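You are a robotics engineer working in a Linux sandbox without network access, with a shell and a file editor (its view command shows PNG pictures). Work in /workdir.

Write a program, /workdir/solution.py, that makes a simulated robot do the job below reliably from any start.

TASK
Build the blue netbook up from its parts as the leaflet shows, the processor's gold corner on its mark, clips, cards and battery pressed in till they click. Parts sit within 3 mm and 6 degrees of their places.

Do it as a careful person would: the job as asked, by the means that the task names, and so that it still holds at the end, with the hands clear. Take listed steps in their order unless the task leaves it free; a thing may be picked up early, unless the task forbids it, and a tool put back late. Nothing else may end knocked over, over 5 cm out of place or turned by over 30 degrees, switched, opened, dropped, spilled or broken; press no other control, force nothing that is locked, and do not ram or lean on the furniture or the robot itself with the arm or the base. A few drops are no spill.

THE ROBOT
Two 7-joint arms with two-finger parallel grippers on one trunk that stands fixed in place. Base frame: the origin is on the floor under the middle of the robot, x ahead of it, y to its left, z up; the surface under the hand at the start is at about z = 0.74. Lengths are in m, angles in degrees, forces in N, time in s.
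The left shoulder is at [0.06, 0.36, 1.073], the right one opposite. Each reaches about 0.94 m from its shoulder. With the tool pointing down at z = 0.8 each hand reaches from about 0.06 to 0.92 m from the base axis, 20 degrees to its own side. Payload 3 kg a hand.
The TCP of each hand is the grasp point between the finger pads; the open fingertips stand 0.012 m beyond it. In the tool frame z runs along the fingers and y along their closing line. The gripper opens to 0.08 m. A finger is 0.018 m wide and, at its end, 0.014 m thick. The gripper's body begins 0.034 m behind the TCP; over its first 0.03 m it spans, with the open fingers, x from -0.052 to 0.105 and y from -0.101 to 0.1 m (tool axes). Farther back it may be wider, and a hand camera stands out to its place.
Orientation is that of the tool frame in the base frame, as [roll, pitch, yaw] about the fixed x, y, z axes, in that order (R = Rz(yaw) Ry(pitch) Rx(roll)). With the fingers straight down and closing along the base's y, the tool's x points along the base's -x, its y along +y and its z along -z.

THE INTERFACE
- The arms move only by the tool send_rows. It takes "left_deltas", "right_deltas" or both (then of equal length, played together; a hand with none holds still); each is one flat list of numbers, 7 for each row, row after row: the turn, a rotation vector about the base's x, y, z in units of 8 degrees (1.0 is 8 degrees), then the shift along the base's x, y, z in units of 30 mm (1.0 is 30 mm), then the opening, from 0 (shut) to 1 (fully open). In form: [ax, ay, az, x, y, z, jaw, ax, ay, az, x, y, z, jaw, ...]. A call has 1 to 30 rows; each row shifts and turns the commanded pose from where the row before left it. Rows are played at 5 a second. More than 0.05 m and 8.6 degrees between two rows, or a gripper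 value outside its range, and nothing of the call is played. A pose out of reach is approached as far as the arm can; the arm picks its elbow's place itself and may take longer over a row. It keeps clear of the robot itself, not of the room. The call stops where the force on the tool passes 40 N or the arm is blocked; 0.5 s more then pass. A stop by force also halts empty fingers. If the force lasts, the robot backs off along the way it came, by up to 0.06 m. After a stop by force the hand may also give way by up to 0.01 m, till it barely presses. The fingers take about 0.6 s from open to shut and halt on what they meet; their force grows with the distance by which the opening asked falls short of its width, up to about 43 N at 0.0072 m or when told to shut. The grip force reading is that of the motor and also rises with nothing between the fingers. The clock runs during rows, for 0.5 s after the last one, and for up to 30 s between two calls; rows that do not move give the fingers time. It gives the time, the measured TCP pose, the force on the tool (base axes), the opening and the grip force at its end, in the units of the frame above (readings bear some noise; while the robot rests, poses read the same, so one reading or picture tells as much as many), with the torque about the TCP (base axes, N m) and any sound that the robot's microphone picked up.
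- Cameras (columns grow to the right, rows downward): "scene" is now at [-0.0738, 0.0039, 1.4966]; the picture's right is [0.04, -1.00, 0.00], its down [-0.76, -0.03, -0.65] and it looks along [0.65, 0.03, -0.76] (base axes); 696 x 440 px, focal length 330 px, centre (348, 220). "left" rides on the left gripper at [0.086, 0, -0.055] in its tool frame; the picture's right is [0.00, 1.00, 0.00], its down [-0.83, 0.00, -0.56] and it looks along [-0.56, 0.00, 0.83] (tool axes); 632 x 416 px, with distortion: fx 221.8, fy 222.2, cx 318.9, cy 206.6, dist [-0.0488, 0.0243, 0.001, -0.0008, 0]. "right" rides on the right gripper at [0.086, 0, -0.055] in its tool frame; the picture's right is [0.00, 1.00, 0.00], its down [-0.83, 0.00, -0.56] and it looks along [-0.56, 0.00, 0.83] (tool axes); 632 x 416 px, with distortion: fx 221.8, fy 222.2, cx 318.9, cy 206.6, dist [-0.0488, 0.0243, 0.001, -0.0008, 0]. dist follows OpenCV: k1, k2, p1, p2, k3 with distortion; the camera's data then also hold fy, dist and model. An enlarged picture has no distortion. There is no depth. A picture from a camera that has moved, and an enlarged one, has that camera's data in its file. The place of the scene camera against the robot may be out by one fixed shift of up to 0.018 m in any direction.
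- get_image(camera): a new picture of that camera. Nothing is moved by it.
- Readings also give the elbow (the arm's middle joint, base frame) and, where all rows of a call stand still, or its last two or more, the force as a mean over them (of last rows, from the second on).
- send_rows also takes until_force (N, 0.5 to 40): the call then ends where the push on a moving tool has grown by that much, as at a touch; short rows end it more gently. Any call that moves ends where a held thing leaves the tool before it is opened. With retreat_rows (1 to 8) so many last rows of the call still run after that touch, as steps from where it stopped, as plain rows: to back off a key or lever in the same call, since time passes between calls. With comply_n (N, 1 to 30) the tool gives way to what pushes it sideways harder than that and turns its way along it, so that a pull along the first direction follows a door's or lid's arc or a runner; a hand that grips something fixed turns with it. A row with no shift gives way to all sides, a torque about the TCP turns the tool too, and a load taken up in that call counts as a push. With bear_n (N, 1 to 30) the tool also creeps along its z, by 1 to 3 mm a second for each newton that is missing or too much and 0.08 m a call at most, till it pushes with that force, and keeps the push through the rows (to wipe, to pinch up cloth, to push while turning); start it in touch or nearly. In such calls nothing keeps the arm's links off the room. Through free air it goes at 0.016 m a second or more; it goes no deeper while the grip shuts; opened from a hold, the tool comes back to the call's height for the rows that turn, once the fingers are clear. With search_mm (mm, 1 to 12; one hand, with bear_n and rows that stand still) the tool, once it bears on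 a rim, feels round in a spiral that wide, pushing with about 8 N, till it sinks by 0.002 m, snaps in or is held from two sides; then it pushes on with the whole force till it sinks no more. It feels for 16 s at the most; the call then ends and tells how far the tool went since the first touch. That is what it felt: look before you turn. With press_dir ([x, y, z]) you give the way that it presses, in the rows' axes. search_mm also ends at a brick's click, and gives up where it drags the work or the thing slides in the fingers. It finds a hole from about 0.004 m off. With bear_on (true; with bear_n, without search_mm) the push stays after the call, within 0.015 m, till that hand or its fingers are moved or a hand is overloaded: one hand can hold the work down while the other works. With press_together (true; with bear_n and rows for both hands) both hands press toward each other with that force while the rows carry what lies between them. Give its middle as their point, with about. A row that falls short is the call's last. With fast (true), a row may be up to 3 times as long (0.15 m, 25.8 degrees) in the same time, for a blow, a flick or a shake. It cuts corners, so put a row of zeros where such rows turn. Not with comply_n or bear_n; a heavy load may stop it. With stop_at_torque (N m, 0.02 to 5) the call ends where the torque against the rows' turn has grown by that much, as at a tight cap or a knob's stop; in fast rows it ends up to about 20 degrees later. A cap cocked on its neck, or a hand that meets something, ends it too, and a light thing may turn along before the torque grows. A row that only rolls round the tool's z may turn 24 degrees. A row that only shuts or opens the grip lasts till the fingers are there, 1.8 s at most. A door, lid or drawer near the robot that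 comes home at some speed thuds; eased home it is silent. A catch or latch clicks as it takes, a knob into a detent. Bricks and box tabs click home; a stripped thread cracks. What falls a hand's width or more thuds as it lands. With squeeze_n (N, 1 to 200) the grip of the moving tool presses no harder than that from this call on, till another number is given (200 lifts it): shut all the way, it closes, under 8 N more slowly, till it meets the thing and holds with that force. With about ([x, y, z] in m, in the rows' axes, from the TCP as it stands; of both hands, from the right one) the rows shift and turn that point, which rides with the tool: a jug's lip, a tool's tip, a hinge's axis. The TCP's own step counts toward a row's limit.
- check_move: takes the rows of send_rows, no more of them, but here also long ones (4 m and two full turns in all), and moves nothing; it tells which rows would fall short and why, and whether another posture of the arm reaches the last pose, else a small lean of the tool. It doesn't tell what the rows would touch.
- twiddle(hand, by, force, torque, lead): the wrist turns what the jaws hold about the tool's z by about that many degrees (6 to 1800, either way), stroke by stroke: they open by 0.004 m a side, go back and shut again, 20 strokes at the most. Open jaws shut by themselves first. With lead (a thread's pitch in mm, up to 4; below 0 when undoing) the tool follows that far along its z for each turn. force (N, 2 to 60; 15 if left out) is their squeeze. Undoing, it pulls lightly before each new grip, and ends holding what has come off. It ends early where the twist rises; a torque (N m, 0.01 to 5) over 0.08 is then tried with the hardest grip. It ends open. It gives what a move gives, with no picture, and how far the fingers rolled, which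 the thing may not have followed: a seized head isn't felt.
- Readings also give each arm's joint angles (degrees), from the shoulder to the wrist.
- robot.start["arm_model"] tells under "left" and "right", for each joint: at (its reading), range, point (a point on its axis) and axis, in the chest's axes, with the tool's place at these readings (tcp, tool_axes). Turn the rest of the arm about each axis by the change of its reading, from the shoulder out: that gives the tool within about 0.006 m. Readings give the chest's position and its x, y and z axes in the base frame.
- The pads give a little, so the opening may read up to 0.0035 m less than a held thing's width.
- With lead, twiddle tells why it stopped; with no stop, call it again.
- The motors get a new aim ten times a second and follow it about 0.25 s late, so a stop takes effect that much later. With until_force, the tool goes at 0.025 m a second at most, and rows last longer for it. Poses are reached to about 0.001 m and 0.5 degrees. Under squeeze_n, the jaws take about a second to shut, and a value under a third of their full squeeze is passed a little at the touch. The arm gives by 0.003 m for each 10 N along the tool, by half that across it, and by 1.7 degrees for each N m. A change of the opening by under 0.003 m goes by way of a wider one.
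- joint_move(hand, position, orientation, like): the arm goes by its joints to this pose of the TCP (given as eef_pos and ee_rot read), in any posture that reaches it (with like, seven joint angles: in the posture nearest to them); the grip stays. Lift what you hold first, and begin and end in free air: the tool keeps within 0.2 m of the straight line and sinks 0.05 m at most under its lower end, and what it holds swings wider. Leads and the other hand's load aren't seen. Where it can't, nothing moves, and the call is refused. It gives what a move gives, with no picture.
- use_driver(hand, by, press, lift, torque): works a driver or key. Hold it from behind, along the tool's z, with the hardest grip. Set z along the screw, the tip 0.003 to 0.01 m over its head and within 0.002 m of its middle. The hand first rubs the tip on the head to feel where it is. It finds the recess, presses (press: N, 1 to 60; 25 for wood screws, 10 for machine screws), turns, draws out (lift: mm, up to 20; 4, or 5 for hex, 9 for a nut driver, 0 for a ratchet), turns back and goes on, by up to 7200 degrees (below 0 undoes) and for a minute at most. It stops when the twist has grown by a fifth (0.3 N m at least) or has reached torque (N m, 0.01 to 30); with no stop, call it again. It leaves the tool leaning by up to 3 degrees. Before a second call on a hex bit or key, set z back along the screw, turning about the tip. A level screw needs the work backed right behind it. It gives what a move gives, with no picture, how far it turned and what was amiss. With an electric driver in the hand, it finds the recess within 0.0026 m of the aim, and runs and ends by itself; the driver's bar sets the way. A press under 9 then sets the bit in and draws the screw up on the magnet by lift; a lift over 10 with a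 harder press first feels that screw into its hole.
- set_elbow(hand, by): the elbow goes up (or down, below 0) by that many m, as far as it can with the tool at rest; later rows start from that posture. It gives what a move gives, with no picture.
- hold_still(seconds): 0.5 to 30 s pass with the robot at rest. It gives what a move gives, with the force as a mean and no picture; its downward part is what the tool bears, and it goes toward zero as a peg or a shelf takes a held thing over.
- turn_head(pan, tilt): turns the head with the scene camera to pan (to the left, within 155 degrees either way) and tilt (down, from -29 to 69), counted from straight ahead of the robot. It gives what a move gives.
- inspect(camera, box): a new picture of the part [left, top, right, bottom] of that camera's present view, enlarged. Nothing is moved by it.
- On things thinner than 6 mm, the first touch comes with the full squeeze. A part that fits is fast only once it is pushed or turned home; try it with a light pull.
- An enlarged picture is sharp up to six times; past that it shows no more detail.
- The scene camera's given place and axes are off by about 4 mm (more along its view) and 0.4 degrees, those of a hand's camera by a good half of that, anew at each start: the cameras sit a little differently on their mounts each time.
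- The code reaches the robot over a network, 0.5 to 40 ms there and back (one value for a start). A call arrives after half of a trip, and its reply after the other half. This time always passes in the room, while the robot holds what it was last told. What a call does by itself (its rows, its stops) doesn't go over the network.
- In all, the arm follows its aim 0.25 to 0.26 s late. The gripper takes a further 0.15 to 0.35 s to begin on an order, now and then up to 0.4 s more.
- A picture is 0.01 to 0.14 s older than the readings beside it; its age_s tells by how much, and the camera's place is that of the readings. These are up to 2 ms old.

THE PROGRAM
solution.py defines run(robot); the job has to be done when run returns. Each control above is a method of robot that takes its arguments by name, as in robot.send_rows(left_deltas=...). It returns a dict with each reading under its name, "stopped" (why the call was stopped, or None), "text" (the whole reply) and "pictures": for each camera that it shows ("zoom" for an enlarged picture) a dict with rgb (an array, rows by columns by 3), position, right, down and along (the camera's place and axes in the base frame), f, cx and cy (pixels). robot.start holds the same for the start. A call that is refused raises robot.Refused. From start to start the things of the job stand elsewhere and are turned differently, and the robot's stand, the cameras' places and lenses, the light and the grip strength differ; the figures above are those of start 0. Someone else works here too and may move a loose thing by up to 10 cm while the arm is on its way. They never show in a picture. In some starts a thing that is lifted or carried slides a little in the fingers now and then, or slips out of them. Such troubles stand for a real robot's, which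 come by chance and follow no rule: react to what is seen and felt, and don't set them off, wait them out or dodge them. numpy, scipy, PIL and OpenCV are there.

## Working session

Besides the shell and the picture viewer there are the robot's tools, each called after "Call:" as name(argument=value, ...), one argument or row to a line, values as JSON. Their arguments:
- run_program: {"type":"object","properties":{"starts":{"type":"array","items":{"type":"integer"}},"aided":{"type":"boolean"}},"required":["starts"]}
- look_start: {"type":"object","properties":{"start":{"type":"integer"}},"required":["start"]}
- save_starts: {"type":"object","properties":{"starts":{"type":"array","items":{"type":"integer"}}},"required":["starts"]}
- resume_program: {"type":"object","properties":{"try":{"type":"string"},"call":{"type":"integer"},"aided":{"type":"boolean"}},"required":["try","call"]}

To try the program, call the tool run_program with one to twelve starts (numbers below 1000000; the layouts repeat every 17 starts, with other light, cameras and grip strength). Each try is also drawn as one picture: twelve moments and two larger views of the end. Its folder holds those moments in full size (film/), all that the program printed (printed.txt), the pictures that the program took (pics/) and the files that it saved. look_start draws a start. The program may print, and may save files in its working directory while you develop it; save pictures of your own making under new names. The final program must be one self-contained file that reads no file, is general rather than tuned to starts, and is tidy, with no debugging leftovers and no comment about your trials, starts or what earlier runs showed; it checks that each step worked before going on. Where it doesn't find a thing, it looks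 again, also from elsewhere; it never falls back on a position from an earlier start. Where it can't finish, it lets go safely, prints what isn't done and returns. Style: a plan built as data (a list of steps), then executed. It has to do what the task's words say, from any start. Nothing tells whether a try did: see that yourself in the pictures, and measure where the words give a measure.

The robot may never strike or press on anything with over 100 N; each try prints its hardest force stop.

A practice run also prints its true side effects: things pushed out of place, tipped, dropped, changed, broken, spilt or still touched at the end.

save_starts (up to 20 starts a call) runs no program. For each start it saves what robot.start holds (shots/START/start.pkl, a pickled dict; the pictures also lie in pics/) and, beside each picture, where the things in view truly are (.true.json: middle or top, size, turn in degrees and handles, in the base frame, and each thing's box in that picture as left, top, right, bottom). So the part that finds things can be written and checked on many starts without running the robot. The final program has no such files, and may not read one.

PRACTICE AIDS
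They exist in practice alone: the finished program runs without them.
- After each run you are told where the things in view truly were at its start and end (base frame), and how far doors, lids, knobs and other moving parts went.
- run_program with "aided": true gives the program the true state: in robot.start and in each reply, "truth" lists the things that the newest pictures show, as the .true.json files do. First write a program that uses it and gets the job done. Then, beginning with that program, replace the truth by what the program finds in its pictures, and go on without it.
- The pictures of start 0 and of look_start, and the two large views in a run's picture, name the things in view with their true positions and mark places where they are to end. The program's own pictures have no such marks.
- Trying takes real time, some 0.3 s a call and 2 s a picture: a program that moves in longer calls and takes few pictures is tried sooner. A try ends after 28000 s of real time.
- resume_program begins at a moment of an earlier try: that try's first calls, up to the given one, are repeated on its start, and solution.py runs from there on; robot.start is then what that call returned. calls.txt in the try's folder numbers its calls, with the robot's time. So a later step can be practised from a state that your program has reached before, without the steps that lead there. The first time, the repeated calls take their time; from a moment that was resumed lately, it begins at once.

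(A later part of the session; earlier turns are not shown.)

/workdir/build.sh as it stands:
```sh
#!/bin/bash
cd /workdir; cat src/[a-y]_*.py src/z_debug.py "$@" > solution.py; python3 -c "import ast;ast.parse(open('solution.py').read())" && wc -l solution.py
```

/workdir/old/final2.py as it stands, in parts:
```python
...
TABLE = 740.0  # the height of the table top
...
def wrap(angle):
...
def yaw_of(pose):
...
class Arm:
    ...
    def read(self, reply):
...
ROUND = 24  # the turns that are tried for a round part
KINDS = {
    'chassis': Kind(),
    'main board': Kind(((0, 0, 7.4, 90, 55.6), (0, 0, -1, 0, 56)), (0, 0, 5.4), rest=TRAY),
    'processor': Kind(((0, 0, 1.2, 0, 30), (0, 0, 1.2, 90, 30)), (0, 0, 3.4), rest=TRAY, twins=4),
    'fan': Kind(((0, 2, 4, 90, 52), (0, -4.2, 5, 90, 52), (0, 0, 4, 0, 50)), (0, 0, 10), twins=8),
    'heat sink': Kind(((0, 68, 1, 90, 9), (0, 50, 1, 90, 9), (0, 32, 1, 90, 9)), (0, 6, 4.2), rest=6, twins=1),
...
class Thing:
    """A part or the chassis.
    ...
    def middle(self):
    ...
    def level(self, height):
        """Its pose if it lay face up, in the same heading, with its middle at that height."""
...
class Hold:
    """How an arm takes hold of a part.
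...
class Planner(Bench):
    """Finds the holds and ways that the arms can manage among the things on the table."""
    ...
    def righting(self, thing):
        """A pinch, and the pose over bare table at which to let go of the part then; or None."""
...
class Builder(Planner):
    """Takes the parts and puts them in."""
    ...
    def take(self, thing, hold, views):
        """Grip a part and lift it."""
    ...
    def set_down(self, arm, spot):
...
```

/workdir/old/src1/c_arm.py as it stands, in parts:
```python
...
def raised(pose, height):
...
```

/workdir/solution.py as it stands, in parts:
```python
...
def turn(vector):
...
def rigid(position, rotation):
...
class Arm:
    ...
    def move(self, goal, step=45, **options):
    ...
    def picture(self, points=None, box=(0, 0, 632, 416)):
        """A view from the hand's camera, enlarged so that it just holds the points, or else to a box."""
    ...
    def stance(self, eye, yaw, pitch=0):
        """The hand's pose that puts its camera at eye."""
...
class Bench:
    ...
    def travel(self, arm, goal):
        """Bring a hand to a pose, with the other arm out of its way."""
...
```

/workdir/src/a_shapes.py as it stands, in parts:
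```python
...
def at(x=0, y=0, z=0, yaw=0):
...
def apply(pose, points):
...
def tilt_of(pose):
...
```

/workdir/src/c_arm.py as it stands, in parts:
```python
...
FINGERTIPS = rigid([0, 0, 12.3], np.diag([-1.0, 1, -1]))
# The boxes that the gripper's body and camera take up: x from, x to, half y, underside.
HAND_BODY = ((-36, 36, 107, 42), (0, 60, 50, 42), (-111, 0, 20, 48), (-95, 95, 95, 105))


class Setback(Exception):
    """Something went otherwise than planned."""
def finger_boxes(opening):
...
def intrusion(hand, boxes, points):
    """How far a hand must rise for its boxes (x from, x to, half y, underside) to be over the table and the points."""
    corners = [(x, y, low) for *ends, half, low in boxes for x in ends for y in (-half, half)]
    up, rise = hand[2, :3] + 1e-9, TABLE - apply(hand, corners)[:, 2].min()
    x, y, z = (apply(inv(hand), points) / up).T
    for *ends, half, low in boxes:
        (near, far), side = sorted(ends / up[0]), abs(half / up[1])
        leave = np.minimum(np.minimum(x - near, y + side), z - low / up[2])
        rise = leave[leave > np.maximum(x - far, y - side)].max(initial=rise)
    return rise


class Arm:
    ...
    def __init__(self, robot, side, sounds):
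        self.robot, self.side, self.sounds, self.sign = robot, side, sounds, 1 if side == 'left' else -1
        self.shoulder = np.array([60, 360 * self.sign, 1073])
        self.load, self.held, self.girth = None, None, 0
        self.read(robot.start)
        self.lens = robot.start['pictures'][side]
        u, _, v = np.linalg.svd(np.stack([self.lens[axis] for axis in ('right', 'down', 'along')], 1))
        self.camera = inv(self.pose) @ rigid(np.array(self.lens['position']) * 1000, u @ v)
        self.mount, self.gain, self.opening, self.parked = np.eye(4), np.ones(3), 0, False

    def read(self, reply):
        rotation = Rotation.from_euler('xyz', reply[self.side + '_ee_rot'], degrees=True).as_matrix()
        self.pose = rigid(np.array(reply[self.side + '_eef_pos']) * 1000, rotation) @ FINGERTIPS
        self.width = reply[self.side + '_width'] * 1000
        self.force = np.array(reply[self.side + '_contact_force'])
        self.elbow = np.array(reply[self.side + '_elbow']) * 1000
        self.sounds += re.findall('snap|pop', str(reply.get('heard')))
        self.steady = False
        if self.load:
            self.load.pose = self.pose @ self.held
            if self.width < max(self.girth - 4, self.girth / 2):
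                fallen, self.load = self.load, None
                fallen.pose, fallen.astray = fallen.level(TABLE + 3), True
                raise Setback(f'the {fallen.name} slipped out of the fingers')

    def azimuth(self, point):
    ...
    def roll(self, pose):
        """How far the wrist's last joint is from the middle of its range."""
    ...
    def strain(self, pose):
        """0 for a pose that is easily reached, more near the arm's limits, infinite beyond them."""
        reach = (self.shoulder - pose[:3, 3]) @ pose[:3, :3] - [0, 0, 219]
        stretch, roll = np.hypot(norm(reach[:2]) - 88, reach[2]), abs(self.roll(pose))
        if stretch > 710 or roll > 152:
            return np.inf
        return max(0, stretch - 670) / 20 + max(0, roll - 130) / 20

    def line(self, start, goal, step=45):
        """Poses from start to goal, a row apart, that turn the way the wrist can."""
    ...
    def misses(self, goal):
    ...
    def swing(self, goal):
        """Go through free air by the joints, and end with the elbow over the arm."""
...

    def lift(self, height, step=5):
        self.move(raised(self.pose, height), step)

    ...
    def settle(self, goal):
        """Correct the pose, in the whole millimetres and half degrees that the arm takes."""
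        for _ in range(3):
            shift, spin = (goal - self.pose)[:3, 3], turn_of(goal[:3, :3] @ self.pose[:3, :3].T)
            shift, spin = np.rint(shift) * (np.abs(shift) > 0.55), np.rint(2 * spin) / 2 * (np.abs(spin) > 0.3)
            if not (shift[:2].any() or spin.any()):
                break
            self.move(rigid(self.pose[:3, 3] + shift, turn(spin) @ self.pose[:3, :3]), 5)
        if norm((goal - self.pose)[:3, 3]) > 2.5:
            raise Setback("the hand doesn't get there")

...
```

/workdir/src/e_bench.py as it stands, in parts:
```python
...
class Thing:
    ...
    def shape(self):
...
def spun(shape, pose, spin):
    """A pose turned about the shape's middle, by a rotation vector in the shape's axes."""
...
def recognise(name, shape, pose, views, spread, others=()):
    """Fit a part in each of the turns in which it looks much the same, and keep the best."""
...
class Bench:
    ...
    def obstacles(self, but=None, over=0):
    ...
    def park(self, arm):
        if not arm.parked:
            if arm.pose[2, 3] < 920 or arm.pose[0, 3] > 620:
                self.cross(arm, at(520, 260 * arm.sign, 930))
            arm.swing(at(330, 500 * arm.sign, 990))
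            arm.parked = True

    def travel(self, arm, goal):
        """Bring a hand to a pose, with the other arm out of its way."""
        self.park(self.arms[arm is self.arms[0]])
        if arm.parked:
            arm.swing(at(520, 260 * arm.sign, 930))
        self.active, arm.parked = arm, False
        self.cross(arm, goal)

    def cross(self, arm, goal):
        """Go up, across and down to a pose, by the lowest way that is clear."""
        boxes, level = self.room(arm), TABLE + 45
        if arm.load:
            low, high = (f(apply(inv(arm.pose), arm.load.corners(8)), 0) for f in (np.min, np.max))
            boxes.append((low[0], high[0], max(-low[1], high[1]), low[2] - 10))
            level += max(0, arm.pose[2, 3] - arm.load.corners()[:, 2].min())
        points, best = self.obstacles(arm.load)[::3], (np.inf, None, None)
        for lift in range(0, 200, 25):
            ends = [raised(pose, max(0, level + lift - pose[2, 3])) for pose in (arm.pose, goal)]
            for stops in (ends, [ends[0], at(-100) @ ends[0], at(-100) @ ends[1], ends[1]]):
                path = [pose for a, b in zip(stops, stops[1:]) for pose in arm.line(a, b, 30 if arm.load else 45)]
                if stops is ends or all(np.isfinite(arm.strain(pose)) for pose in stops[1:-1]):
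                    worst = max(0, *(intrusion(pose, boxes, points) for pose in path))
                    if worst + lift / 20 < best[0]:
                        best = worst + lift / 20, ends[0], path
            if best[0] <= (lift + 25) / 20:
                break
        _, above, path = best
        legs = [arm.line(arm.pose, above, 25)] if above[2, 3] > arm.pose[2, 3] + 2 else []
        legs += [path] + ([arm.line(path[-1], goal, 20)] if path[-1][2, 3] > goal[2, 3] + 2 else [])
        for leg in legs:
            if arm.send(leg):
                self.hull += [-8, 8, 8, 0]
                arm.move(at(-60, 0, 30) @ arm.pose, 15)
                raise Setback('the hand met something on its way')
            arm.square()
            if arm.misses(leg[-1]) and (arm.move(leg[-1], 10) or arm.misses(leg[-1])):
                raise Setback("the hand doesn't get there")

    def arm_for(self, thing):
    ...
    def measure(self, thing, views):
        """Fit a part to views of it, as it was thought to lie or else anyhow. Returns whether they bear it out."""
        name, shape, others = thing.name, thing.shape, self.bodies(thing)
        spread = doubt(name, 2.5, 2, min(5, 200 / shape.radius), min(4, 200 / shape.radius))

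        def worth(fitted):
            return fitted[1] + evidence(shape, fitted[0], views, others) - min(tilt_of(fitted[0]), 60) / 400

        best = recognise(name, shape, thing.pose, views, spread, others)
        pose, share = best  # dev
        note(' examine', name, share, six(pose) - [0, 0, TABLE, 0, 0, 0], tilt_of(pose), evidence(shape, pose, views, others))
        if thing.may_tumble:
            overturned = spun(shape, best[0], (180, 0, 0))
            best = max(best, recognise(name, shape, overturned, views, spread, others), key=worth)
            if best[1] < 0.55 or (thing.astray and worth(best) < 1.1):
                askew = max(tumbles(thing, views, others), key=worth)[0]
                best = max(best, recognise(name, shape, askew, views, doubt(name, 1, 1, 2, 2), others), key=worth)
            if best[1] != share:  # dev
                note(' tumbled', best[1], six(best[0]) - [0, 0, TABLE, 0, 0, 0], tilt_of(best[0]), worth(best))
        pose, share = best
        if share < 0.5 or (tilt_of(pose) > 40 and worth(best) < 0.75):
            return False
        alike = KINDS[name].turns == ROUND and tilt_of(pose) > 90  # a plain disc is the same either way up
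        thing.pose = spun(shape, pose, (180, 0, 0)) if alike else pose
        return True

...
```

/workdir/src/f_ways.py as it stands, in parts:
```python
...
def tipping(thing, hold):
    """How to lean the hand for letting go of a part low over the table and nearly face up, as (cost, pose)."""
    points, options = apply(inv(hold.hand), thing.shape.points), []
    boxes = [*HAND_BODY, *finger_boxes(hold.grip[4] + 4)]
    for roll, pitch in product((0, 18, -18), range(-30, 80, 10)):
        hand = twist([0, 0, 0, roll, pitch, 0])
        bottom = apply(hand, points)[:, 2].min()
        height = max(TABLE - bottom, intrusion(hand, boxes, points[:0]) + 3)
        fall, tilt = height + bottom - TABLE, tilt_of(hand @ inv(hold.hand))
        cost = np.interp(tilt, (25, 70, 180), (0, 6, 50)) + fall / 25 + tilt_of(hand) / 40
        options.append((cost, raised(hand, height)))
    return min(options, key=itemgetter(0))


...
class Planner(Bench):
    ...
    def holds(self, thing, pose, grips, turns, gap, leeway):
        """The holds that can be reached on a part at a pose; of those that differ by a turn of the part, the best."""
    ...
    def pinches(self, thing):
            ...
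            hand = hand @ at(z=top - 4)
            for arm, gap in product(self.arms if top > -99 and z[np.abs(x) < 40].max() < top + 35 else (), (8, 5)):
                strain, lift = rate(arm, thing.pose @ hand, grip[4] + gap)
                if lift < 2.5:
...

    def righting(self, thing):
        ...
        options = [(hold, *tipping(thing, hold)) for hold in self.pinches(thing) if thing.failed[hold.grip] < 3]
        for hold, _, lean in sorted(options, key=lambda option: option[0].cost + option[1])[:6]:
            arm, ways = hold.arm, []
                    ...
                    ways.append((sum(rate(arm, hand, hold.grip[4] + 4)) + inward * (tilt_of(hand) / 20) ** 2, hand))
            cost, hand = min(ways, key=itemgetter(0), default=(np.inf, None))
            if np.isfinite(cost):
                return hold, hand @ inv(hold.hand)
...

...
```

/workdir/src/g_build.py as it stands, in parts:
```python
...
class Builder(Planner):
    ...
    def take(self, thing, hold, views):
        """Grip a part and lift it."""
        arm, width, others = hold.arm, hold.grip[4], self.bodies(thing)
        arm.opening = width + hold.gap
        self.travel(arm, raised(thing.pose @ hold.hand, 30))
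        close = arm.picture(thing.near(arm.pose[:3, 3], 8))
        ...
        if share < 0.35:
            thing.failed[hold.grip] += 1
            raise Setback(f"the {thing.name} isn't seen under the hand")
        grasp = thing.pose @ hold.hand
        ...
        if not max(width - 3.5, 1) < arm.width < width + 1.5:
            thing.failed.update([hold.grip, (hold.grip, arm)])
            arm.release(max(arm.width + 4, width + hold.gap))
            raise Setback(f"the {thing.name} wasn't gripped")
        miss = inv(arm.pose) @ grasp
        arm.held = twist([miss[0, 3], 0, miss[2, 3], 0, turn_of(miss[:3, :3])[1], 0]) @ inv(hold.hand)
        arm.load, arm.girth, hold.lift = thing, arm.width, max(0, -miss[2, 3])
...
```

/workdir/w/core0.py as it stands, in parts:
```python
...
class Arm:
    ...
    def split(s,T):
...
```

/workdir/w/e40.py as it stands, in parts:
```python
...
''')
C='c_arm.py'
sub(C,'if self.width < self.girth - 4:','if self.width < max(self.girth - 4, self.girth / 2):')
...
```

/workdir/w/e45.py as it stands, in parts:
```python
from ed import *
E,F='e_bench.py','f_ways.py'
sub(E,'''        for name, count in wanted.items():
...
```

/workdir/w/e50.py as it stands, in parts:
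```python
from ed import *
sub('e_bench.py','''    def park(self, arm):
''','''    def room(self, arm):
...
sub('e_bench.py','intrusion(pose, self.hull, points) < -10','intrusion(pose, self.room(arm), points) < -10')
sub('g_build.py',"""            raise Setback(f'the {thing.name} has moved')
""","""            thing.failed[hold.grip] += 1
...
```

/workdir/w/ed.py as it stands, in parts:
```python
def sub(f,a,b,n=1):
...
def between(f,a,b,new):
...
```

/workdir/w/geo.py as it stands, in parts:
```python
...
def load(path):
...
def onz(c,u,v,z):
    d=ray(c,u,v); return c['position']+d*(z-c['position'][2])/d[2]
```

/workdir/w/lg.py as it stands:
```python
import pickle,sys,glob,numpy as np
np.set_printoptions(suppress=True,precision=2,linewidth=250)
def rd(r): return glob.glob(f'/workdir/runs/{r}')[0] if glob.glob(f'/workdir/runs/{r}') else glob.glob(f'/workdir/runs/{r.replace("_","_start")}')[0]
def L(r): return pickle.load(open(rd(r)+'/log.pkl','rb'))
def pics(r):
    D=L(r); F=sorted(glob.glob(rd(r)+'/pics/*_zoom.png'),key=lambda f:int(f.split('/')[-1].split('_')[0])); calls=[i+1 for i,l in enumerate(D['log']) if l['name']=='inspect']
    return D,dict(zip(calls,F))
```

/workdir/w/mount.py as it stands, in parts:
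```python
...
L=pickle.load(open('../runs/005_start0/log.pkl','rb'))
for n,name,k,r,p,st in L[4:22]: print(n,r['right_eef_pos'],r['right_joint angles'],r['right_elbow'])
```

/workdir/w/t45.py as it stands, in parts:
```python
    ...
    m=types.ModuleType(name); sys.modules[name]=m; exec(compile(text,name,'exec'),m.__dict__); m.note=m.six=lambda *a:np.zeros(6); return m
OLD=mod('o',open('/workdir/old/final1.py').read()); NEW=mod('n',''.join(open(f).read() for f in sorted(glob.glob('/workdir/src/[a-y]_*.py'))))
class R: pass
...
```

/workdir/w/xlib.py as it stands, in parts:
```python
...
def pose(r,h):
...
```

View /workdir/w/a.png

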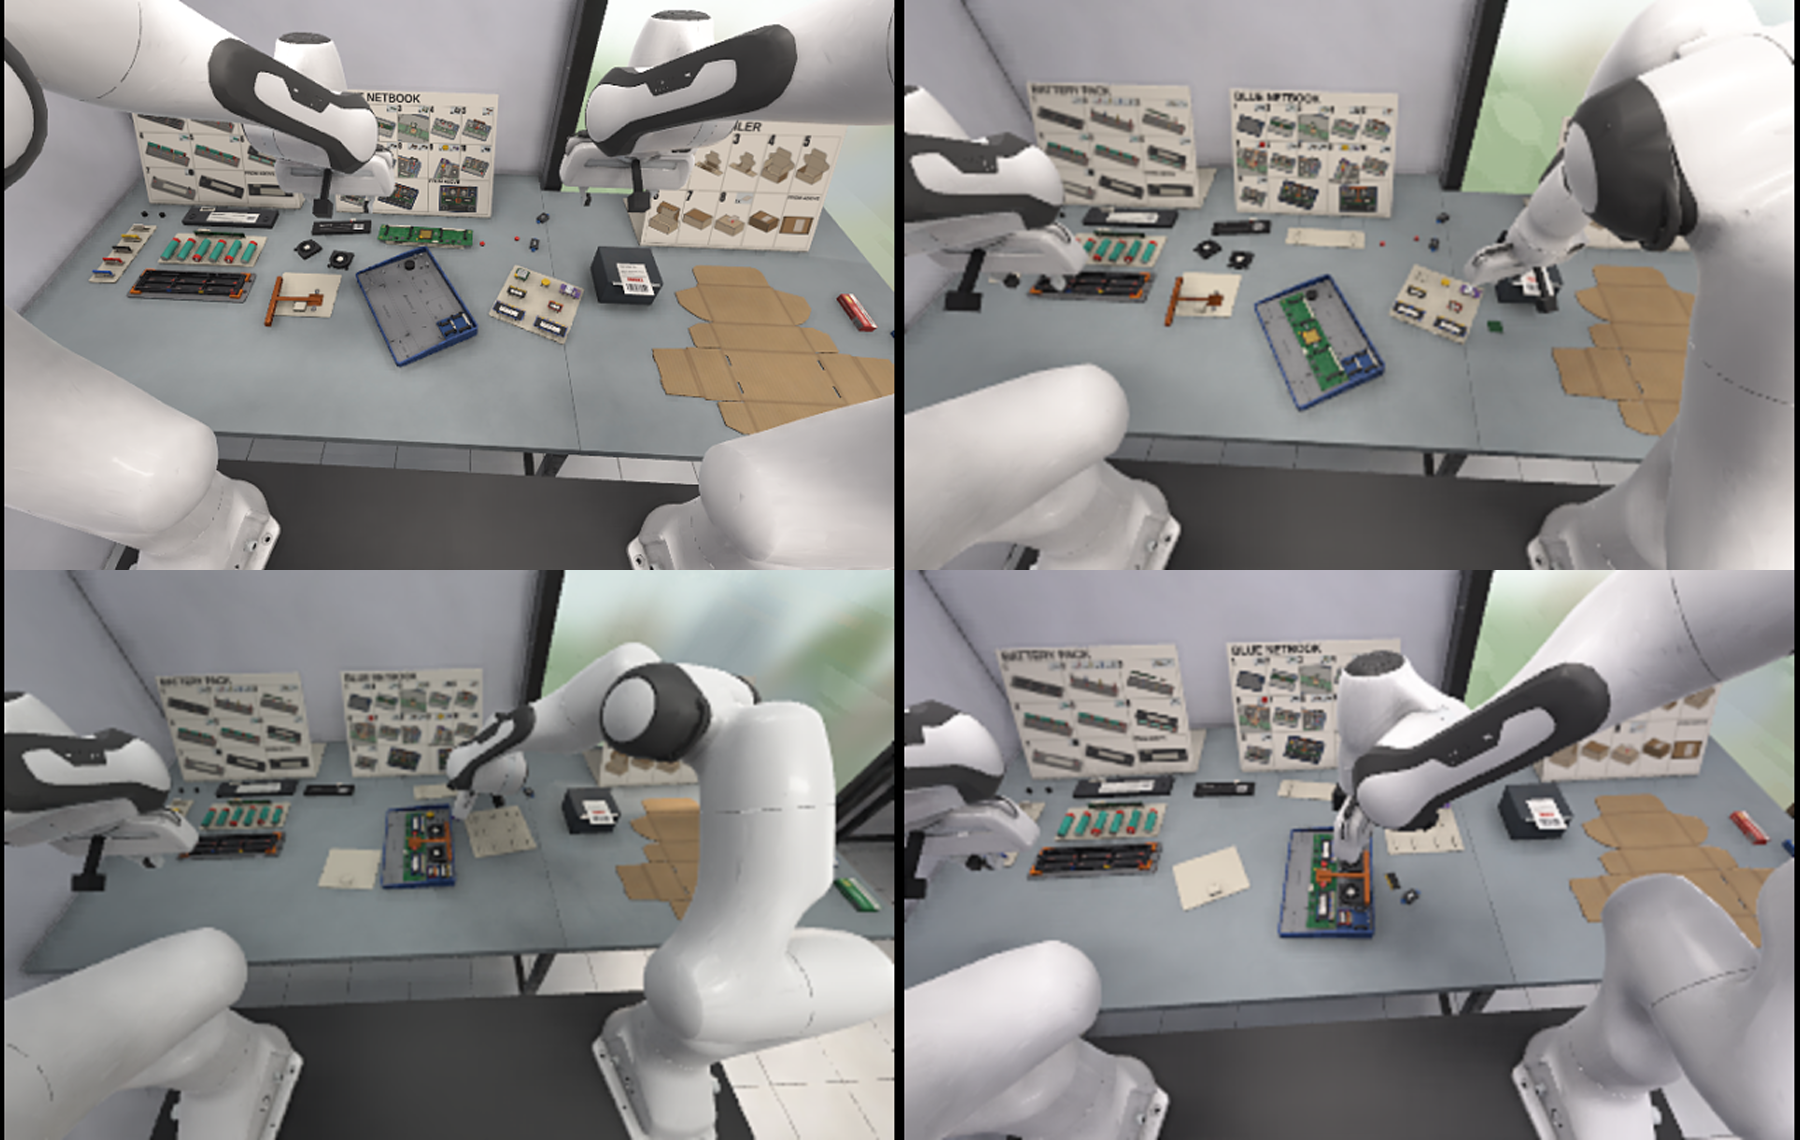

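```bash
cd /workdir/w; cat > e51.py <<'E'
from ed import *
# bounded boxes
sub('c_arm.py','''(-95, 95, 95, 105))
''','''(-95, 95, 95, 105))
HAND_LENGTH = 340  # from the fingertips to the back of the wrist
''')
sub('c_arm.py','''        leave = np.minimum(np.minimum(x - near, y + side), z - low / up[2])
        rise = leave[leave > np.maximum(x - far, y - side)].max(initial=rise)
''','''        enter = np.maximum(np.maximum(x - far, y - side), z - HAND_LENGTH / up[2])
        leave = np.minimum(np.minimum(x - near, y + side), z - low / up[2])
        rise = leave[leave > enter].max(initial=rise)
''')
# strain
sub('c_arm.py','''        stretch, roll = np.hypot(norm(reach[:2]) - 88, reach[2]), abs(self.roll(pose))
        if stretch > 710 or roll > 152:
            return np.inf
        return max(0, stretch - 670) / 20 + max(0, roll - 130) / 20
''','''        aside, along, roll = norm(reach[:2]) - 88, reach[2], abs(self.roll(pose))
        stretch = np.hypot(aside, along)
        if not 235 < stretch < 710 or roll > 152:
            return np.inf
        bend = np.degrees(np.arctan2(aside, along) - np.arccos((stretch ** 2 + 47600) / (786 * stretch))) - 12
        return max(0, stretch - 670) / 20 + max(0, roll - 130) / 20 if bend > -24 else np.inf
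''')
sub('c_arm.py','''        """0 for a pose that is easily reached, more near the arm's limits, infinite beyond them."""''','''        """0 for a pose that is easily reached, more near the limits of the elbow and wrist, infinite beyond them."""''')
sub('c_arm.py','''        self.shoulder = np.array([60, 360 * self.sign, 1073])
''','''        self.shoulder, self.home = np.array([60, 360 * self.sign, 1073]), at(520, 260 * self.sign, 930)
''')
sub('c_arm.py','''        self.elbow = np.array(reply[self.side + '_elbow']) * 1000
''','''        self.elbow, self.joints = np.array(reply[self.side + '_elbow']) * 1000, reply[self.side + '_joint angles']
''')
sub('c_arm.py','''    def lift(self, height, step=5):
''','''    def unwind(self):
        """If the forearm has rolled over, rise and go back by the joints to the usual posture."""
        if abs(self.joints[4]) > 120:
            self.lift(120, 20)
            self.swing(self.home)

    def lift(self, height, step=5):
''')
sub('c_arm.py',"if norm((goal - self.pose)[:3, 3]) > 2.5:","if norm((goal - self.pose)[:3, 3] * [1, 1, 0.5]) > 2.5:")
sub('e_bench.py','self.cross(arm, at(520, 260 * arm.sign, 930))','self.cross(arm, arm.home)')
sub('e_bench.py','arm.swing(at(520, 260 * arm.sign, 930))','arm.swing(arm.home)')
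sub('e_bench.py','''arm.misses(leg[-1])):
''','''arm.misses(leg[-1])):
                arm.unwind()
''')
# measure
sub('e_bench.py','''            overturned = spun(shape, best[0], (180, 0, 0))
            best = max(best, recognise(name, shape, overturned, views, spread, others), key=worth)
''','''            fits = [best]
            for _ in range(2):
                fits.append(recognise(name, shape, spun(shape, fits[-1][0], (180, 0, 0)), views, spread, others))
            best = max(fits, key=worth)
''')
sub('e_bench.py',"        if share < 0.5 or (tilt_of(pose) > 40 and worth(best) < 0.75):","        if share < 0.5 if tilt_of(pose) < 40 else share < 0.42 or worth(best) < 0.75:")
# righting
sub('f_ways.py','range(-30, 80, 10)','range(-30, 90, 5)')
sub('f_ways.py','(25, 70, 180), (0, 6, 50)','(25, 72, 180), (0, 6, 60)')
sub('f_ways.py','''            for arm, gap in product(self.arms if top > -99 and z[np.abs(x) < 40].max() < top + 35 else (), (8, 5)):
''','''            overhangs = ((np.abs(x) < 10) & (np.abs(y) > grip[4] / 2 + 1.5) & (z > top - 4)).any()
            if top == -99 or overhangs or z[np.abs(x) < 40].max() > top + 35:
                continue
            for arm, gap in product(self.arms, (8, 5)):
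''')
between('f_ways.py','''        for hold, _, lean in sorted(options''','''            cost, hand = min(ways''','''        points = self.obstacles(thing)[::3]
        for hold, _, lean in sorted(options, key=lambda option: option[0].cost + option[1])[:6]:
            arm, boxes, ways = hold.arm, [*HAND_BODY, *finger_boxes(hold.grip[4] + 4)], []
            spots = islice(self.spots(thing, np.array([440, 200 * arm.sign])), 60)
            places = {tuple(apply(spot, thing.shape.middle)[:2].round()) for spot in spots}
            for place, yaw in product(places, range(0, 360, 30)):
                hand = at(*place, 0, yaw) @ lean
                rise = max(0, intrusion(hand, boxes, points) + 3)
                outward = 1 - np.cos(np.arctan2(hand[1, 2], hand[0, 2]) - np.radians(arm.azimuth(place)))
                cost = arm.strain(hand) + rise / 4 + outward * (tilt_of(hand) / 20) ** 2
                ways += [(cost, raised(hand, rise))] if rise < 30 else []
''')
# take
sub('g_build.py','''        arm.opening = width + hold.gap
''','''        arm.opening, tried = width + hold.gap, [hold.grip, (hold.grip, arm)]
        thing.failed.update(tried)
''')
sub('g_build.py',"""            thing.failed[hold.grip] += 1
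            raise Setback(f"the {thing.name} isn't seen""","""            raise Setback(f"the {thing.name} isn't seen""")
sub('g_build.py',"""            thing.failed.update([hold.grip, (hold.grip, arm)])
""","")
sub('g_build.py',"""        miss = inv(arm.pose) @ grasp
""","""        thing.failed.subtract(tried)
        miss = inv(arm.pose) @ grasp
""")
sub('g_build.py','"""Grip a part and lift it."""','"""Grip a part and lift it. The grip counts as failed till it holds."""')
E
cat ed.py; python3 e51.py; sed -n '/def righting/,/def touch/p' ../src/f_ways.py
```

```text
def sub(f,a,b,n=1):
    p='/workdir/src/'+f; s=open(p).read(); assert s.count(a)==n,(f,a,s.count(a)); open(p,'w').write(s.replace(a,b))
def between(f,a,b,new):
    p='/workdir/src/'+f; s=open(p).read(); i=s.index(a); j=s.index(b,i) if b else len(s); open(p,'w').write(s[:i]+new+s[j:])
    def righting(self, thing):
        """A pinch, and the pose over bare table at which to let go of the part then; or None."""
        options = [(hold, *tipping(thing, hold)) for hold in self.pinches(thing) if thing.failed[hold.grip] < 3]
        points = self.obstacles(thing)[::3]
        for hold, _, lean in sorted(options, key=lambda option: option[0].cost + option[1])[:6]:
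            arm, boxes, ways = hold.arm, [*HAND_BODY, *finger_boxes(hold.grip[4] + 4)], []
            spots = islice(self.spots(thing, np.array([440, 200 * arm.sign])), 60)
            places = {tuple(apply(spot, thing.shape.middle)[:2].round()) for spot in spots}
            for place, yaw in product(places, range(0, 360, 30)):
                hand = at(*place, 0, yaw) @ lean
                rise = max(0, intrusion(hand, boxes, points) + 3)
                outward = 1 - np.cos(np.arctan2(hand[1, 2], hand[0, 2]) - np.radians(arm.azimuth(place)))
                cost = arm.strain(hand) + rise / 4 + outward * (tilt_of(hand) / 20) ** 2
                ways += [(cost, raised(hand, rise))] if rise < 30 else []
            cost, hand = min(ways, key=itemgetter(0), default=(np.inf, None))
            if np.isfinite(cost):
                return hold, hand @ inv(hold.hand)
        return None

    def touch(self, thing, goal):
```

```bash
cd /workdir/w; cat > flip.py <<'E'
# DEV: turn small parts face down before their step, and go on after failed steps
_rng = np.random.default_rng(int(time.time() * 1000) % 100000); FLIP, FLIPPED = [False], [0]
_tipping, _carry, _perform = tipping, Builder.carry, Builder.perform
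def tipping(thing, hold):
    if FLIP[0]: hold = Hold(hold.cost, hold.arm, hold.grip, spun(thing.shape, np.eye(4), (180, 0, 0)) @ hold.hand, hold.lift, hold.gap)
    return _tipping(thing, hold)
def _c(self, thing, step, base, views):
    if thing.shape.radius < 45 and not FLIPPED[0]:
        FLIPPED[0] = 1; FLIP[0] = True; r = _rng.random() < (0.3 if KINDS[thing.name].turns == ROUND else 0.6) and self.righting(thing); FLIP[0] = False
        if r:
            note('INJECT FLIP', thing.name, r[0].grip, tilt_of(thing.pose @ r[0].hand), tilt_of(r[1]))
            self.take(thing, r[0], views); self.set_down(r[0].arm, r[1]); thing.pose, thing.astray = thing.level(TABLE + 3), True
            return
    return _carry(self, thing, step, base, views)
Builder.carry = _c
def _perf(self, step):
    FLIPPED[0] = 0
    if not _perform(self, step): note('STEP FAILED', step.part); print('STEP FAILED', step.part)
    return True
Builder.perform = _perf
_print, SAID = print, Counter()
def print(text):
    SAID[text] += 1
    if SAID[text] < 3: _print(text)
E
cat >> inject.py <<'E'
_print, SAID = print, Counter()
def print(text):
    SAID[text] += 1
    if SAID[text] < 3 and 'slipped' not in text: _print(text)
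E
sed -i 's#old/final1.py#old/final2.py#' t45.py; time OMP_NUM_THREADS=1 python3 t45.py > o1.txt; python3 - <<'E'
L=open('o1.txt').read().split('\n')
for a,b in zip(L[::2],L[1::2]):
    if a.split()[2:-1]!=b.split()[2:-1]: print(a);print(b)
print(len(L))
E
cat > t52.py <<'E'
# righting plans for face-down parts in all layouts
from dev import *
import pickle,multiprocessing as mp
def note(*a): pass
class R: pass
def job(i):
    r=R(); r.start=pickle.load(open(f'/workdir/shots/{i}/start.pkl','rb')); b=Planner(r); rng=np.random.default_rng(i)
    T,b.cloud,b.marks=pickle.load(open(f'/tmp/c{i}.pkl','rb')); b.things=[Thing(*t) for t in T]; b.chassis=b.things[0]; out=[]
    for name in rng.choice(['processor','fan','memory module','wireless card','storage card','USB board','speaker'],2,replace=False):
        t=next(t for t in b.things if t.name==name); old=t.pose
        sp=next(b.spots(t,np.array([rng.uniform(380,700),rng.uniform(-300,300)])))
        t.pose=spun(t.shape,spun(t.shape,sp,(0,0,rng.uniform(0,360))),(180,0,0)); t0=time.time(); R_=b.righting(t)
        if R_:
            h,p=R_; H=p@h.hand
            out.append(f'{i} {name} at {t.middle[:2].round()} {h.arm.side} g{h.grip[4]} pick {tilt_of(t.pose@h.hand):.0f} lift {h.lift:.1f} rel {tilt_of(H):.0f} at {H[:3,3].round()} yaw-az {wrap(yaw_of(H)-h.arm.azimuth(H[:3,3])):.0f} part {tilt_of(p):.0f} fall {apply(p,t.shape.points)[:,2].min()-740:.0f} {time.time()-t0:.0f}s')
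        else: out.append(f'{i} {name} at {t.middle[:2].round()} NONE')
        t.pose=old
    return '\n'.join(out)
with mp.Pool(2) as p:
    for r in p.imap(job,range(17)): print(r,flush=True)
E
OMP_NUM_THREADS=1 python3 t52.py
```

```text
35
0 USB board at [ 390. -300.] left g26 pick 23 lift 0.0 rel 85 at [410. 360. 844.] yaw-az 0 part 72 fall 80 3s
0 storage card at [630.  20.] right g22 pick 23 lift 2.4 rel 85 at [ 390. -200.  843.] yaw-az 4 part 72 fall 84 2s
1 memory module at [430. 260.] left g30 pick 23 lift 2.4 rel 85 at [450. 340. 841.] yaw-az 3 part 72 fall 69 3s
1 wireless card at [490. 240.] right g22 pick 23 lift 2.2 rel 85 at [ 370. -200.  843.] yaw-az 3 part 72 fall 89 2s
2 fan at [ 750. -280.] right g52 pick 23 lift 0.0 rel 85 at [ 390. -160.  844.] yaw-az -1 part 72 fall 62 1s
2 USB board at [ 730. -180.] right g26 pick 23 lift 0.0 rel 85 at [ 390. -160.  844.] yaw-az -1 part 72 fall 80 1s
3 processor at [650. 140.] left g30 pick 23 lift 1.2 rel 85 at [450. 280. 837.] yaw-az 12 part 72 fall 82 2s
3 storage card at [ 510. -100.] left g22 pick 23 lift 2.4 rel 85 at [470. 320. 837.] yaw-az 6 part 72 fall 78 3s
4 storage card at [ 710. -260.] right g42 pick 23 lift 2.3 rel 85 at [ 370. -180.  843.] yaw-az -0 part 72 fall 93 1s
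4 speaker at [450. 180.] right g22 pick 23 lift 0.0 rel 85 at [ 370. -180.  843.] yaw-az -0 part 72 fall 79 2s
5 USB board at [ 550. -100.] left g26 pick 23 lift 0.0 rel 85 at [370. 360. 833.] yaw-az 0 part 72 fall 73 3s
5 storage card at [ 530. -100.] left g22 pick 23 lift 2.2 rel 85 at [410. 320. 834.] yaw-az 7 part 72 fall 68 3s
6 memory module at [370. -20.] left g30 pick 23 lift 2.4 rel 85 at [390. 320. 836.] yaw-az 7 part 72 fall 64 5s
6 wireless card at [390. 180.] right g22 pick 23 lift 2.2 rel 85 at [ 390. -200.  843.] yaw-az 4 part 72 fall 89 3s
7 USB board at [ 730. -220.] right g26 pick 23 lift 0.0 rel 85 at [ 390. -240.  844.] yaw-az 10 part 72 fall 84 1s
7 storage card at [ 670. -360.] right g42 pick 33 lift 2.2 rel 35 at [ 390. -160.  764.] yaw-az 149 part 115 fall 20 0s
8 memory module at [410. 180.] left g30 pick 23 lift 2.4 rel 85 at [390. 360. 843.] yaw-az 0 part 72 fall 71 4s
8 storage card at [490. -60.] left g22 pick 23 lift 2.4 rel 85 at [370. 200. 844.] yaw-az -3 part 72 fall 84 3s
9 memory module at [650.  80.] right g68 pick 23 lift 2.4 rel 85 at [ 370. -280.  846.] yaw-az -14 part 72 fall 92 3s
9 speaker at [590. 280.] left g22 pick 23 lift 0.0 rel 85 at [370. 380. 856.] yaw-az -4 part 72 fall 84 3s
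10 speaker at [ 730. -200.] right g22 pick 12 lift 0.0 rel 85 at [ 410. -320.  838.] yaw-az -7 part 83 fall 74 1s
10 storage card at [430. 120.] left g42 pick 23 lift 2.3 rel 85 at [390. 240. 837.] yaw-az -10 part 72 fall 87 3s
11 processor at [ 470. -280.] left g30 pick 23 lift 1.2 rel 85 at [430. 140. 844.] yaw-az 1 part 72 fall 89 1s
11 speaker at [ 710. -280.] right g22 pick 12 lift 0.0 rel 85 at [ 370. -200.  843.] yaw-az 3 part 83 fall 91 1s
12 wireless card at [ 450. -200.] left g22 pick 23 lift 2.2 rel 85 at [430. 340. 831.] yaw-az 3 part 72 fall 78 5s
12 fan at [370. -80.] left g52 pick 23 lift 0.0 rel 85 at [410. 340. 830.] yaw-az 3 part 72 fall 60 8s
13 USB board at [ 530. -200.] left g26 pick 23 lift 0.0 rel 85 at [370. 140. 841.] yaw-az 5 part 72 fall 81 2s
13 speaker at [510. 100.] left g22 pick 12 lift 0.0 rel 85 at [370. 140. 841.] yaw-az 5 part 83 fall 77 1s
14 processor at [630. 280.] left g30 pick 23 lift 1.2 rel 85 at [370. 320. 843.] yaw-az 7 part 72 fall 89 2s
14 USB board at [430. 120.] left g26 pick 23 lift 0.0 rel 85 at [370. 320. 843.] yaw-az 7 part 72 fall 80 3s
15 USB board at [ 470. -280.] left g26 pick 23 lift 0.0 rel 85 at [390. 240. 838.] yaw-az 20 part 72 fall 78 2s
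15 storage card at [430. 140.] left g42 pick 23 lift 2.3 rel 85 at [390. 240. 838.] yaw-az 20 part 72 fall 88 4s
16 wireless card at [ 410. -100.] left g22 pick 23 lift 2.2 rel 85 at [370. 340. 839.] yaw-az 4 part 72 fall 85 5s
16 speaker at [390. 240.] right g22 pick 23 lift 0.0 rel 85 at [ 370. -200.  843.] yaw-az 3 part 72 fall 79 1s
real	1m5.704s
user	2m4.466s
sys	0m1.745s
```

```bash
cd /workdir; cat > w/wrist.py <<'E'
def _run(robot):
    b = Builder(robot); L, R = b.arms
    b.travel(R, R.home)
    b.travel(R, rigid((400, -150, 900), turn([0, 85, 0])))
    L.swing(L.home)
    L.move(L.stance((520, 230, 930), -90, -75))
    L.picture(); L.picture(np.array([[380, -150, 800], [760, -150, 1050]]))
    pickle.dump(dict(R=R.pose, L=L.pose), open('poses.pkl', 'wb'))
E
./build.sh w/wrist.py; tail -12 solution.py | head -4
```

```text
1818 solution.py
def _adv(self, *a):
    if time.time() - T0 > 7200: raise RuntimeError('dev time limit')
    return _advance(self, *a)
Builder.advance = _adv
```

Call:
run_program(
  starts=[0],
  aided=true,
)

```text
start 0: the program ran to its end; ended at 14 s after 8 calls; force stops 0; side effects: none; picture: runs/031_start0/film.png
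truly, at the start (base frame, m): blue netbook chassis middle [0.514, 0.105, 0.753], turned -151.0 degrees; green main board middle [0.73, 0.097, 0.758], turned -92.0 degrees; netbook processor middle [0.609, -0.142, 0.753], turned -113.0 degrees; blower fan middle [0.671, 0.388, 0.745], turned 138.0 degrees; blower fan middle [0.636, 0.297, 0.745], turned -97.0 degrees; copper heat sink middle [0.507, 0.366, 0.746], turned 6.0 degrees; purple usb board middle [0.563, -0.248, 0.755], turned -113.0 degrees; yellow clock cell middle [0.586, -0.195, 0.753], turned -113.0 degrees; grey netbook speaker middle [0.72, -0.181, 0.745], turned 168.0 degrees; grey netbook speaker middle [0.822, -0.213, 0.745], turned 136.0 degrees; red retaining clip middle [0.739, -0.138, 0.743], turned 15.0 degrees; red retaining clip middle [0.716, -0.049, 0.743], turned 76.0 degrees; blue memory module middle [0.5, -0.106, 0.753], turned -113.0 degrees; blue memory module middle [0.463, -0.193, 0.753], turned -113.0 degrees; black storage card middle [0.554, -0.126, 0.753], turned -113.0 degrees; red wireless card middle [0.518, -0.209, 0.753], turned -113.0 degrees
truly, at the end (base frame, m): blue netbook chassis middle [0.514, 0.105, 0.753], turned -151.0 degrees; green main board middle [0.73, 0.097, 0.758], turned -92.0 degrees; netbook processor middle [0.609, -0.142, 0.753], turned -113.0 degrees; blower fan middle [0.671, 0.388, 0.745], turned 138.0 degrees; blower fan middle [0.636, 0.297, 0.745], turned -97.0 degrees; copper heat sink middle [0.507, 0.366, 0.746], turned 6.0 degrees; purple usb board middle [0.563, -0.248, 0.755], turned -113.0 degrees; yellow clock cell middle [0.586, -0.195, 0.753], turned -113.0 degrees; grey netbook speaker middle [0.72, -0.181, 0.745], turned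 168.0 degrees; grey netbook speaker middle [0.822, -0.213, 0.745], turned 136.0 degrees; red retaining clip middle [0.739, -0.138, 0.743], turned 15.0 degrees; red retaining clip middle [0.716, -0.049, 0.743], turned 76.0 degrees; blue memory module middle [0.5, -0.106, 0.753], turned -113.0 degrees; blue memory module middle [0.463, -0.193, 0.753], turned -113.0 degrees; black storage card middle [0.554, -0.126, 0.753], turned -113.0 degrees; red wireless card middle [0.518, -0.209, 0.753], turned -113.0 degrees
real 14 cpu 1 calls 8
```

```bash
cd /workdir/w; cat > t53.py <<'E'
from dev import *
import pickle,json
from lg import pics
D,F=pics('031_0'); P=pickle.load(open('../runs/031_start0/poses.pkl','rb')); f=F[max(F)]; j=json.load(open(f[:-4]+'.json'))
im=cv2.resize(cv2.imread(f),None,fx=2.5,fy=2.5,interpolation=cv2.INTER_CUBIC); C=rigid(np.array(j['position'])*1000,np.stack([j[a] for a in('right','down','along')],1))
def px(x,z):
    l=apply(inv(C)@P['R'],[x,0,z]); return tuple(int(v) for v in (j['f']*l[:2]/l[2]+[j['cx'],j['cy']])*2.5)
for x in (0,36,50,65,80,95,-111): cv2.line(im,px(x,0),px(x,340),(0,0,255),1); cv2.putText(im,str(x),px(x,0),0,.5,(0,0,255),1)
for z in range(0,350,50): cv2.line(im,px(-111,z),px(95,z),(255,0,0),1); cv2.putText(im,str(z),px(105,z),0,.5,(255,0,0),1)
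cv2.imwrite('a.png',im); print(P['R'],D['log'][-1]['reply'].get('right_joint angles'),D['log'][-3]['reply'].get('right_joint angles'))
E
python3 t53.py
```

```text
[[   0.08   -0.      1.    400.44]
 [  -0.      1.      0.   -149.22]
 [  -1.     -0.      0.08  901.57]
 [   0.      0.      0.      1.  ]] None [8.9, 43.4, 11.4, 98.1, 18.8, 120.2, 19.4]
```

View /workdir/w/a.png

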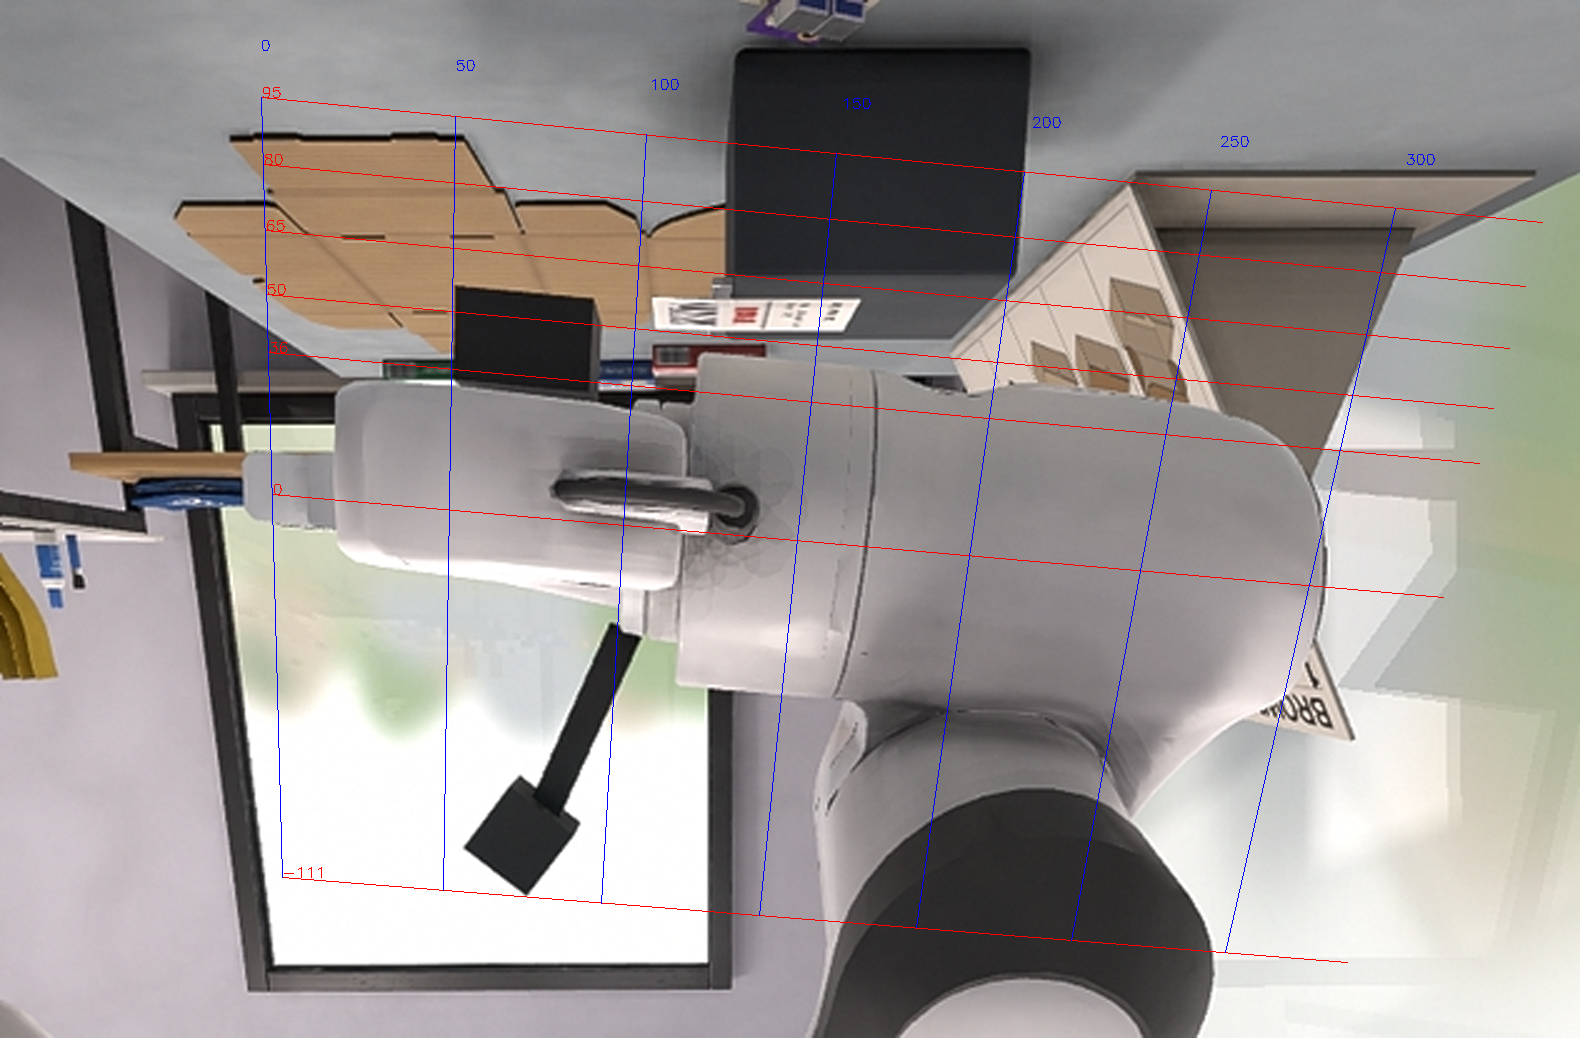

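```bash
cd /workdir/w; cat > e52.py <<'E'
from ed import *
between('c_arm.py',"# The boxes that the gripper's body",'HAND_LENGTH','''# The boxes that the gripper with its camera, and the wrist, take up: x from, x to, half y, underside.
GRIPPER = ((-36, 36, 107, 42), (0, 60, 50, 42), (-111, 0, 20, 48))
HAND_BODY = (*GRIPPER, (-95, 95, 95, 105))
''')
sub('f_ways.py','[*HAND_BODY, *finger_boxes(hold.grip[4] + 4)]','[*GRIPPER, *finger_boxes(hold.grip[4] + 4)]',2)
sub('c_arm.py','HAND_LENGTH = 340','HAND_LENGTH = 320')
E
python3 e52.py; OMP_NUM_THREADS=1 python3 t52.py | awk '{print $(NF-3),$(NF-1)}' | tr '\n' ';'; cd ..; ./build.sh w/flip.py
```

```text
72 40;72 53;72 32;72 52;72 23;72 41;72 48;72 42;72 54;72 40;72 39;72 32;72 38;72 55;72 49;115 20;72 36;72 47;72 52;72 49;81 46;72 49;72 46;81 65;72 45;72 30;72 42;81 49;72 54;72 45;72 39;72 49;72 48;72 44;1835 solution.py
```

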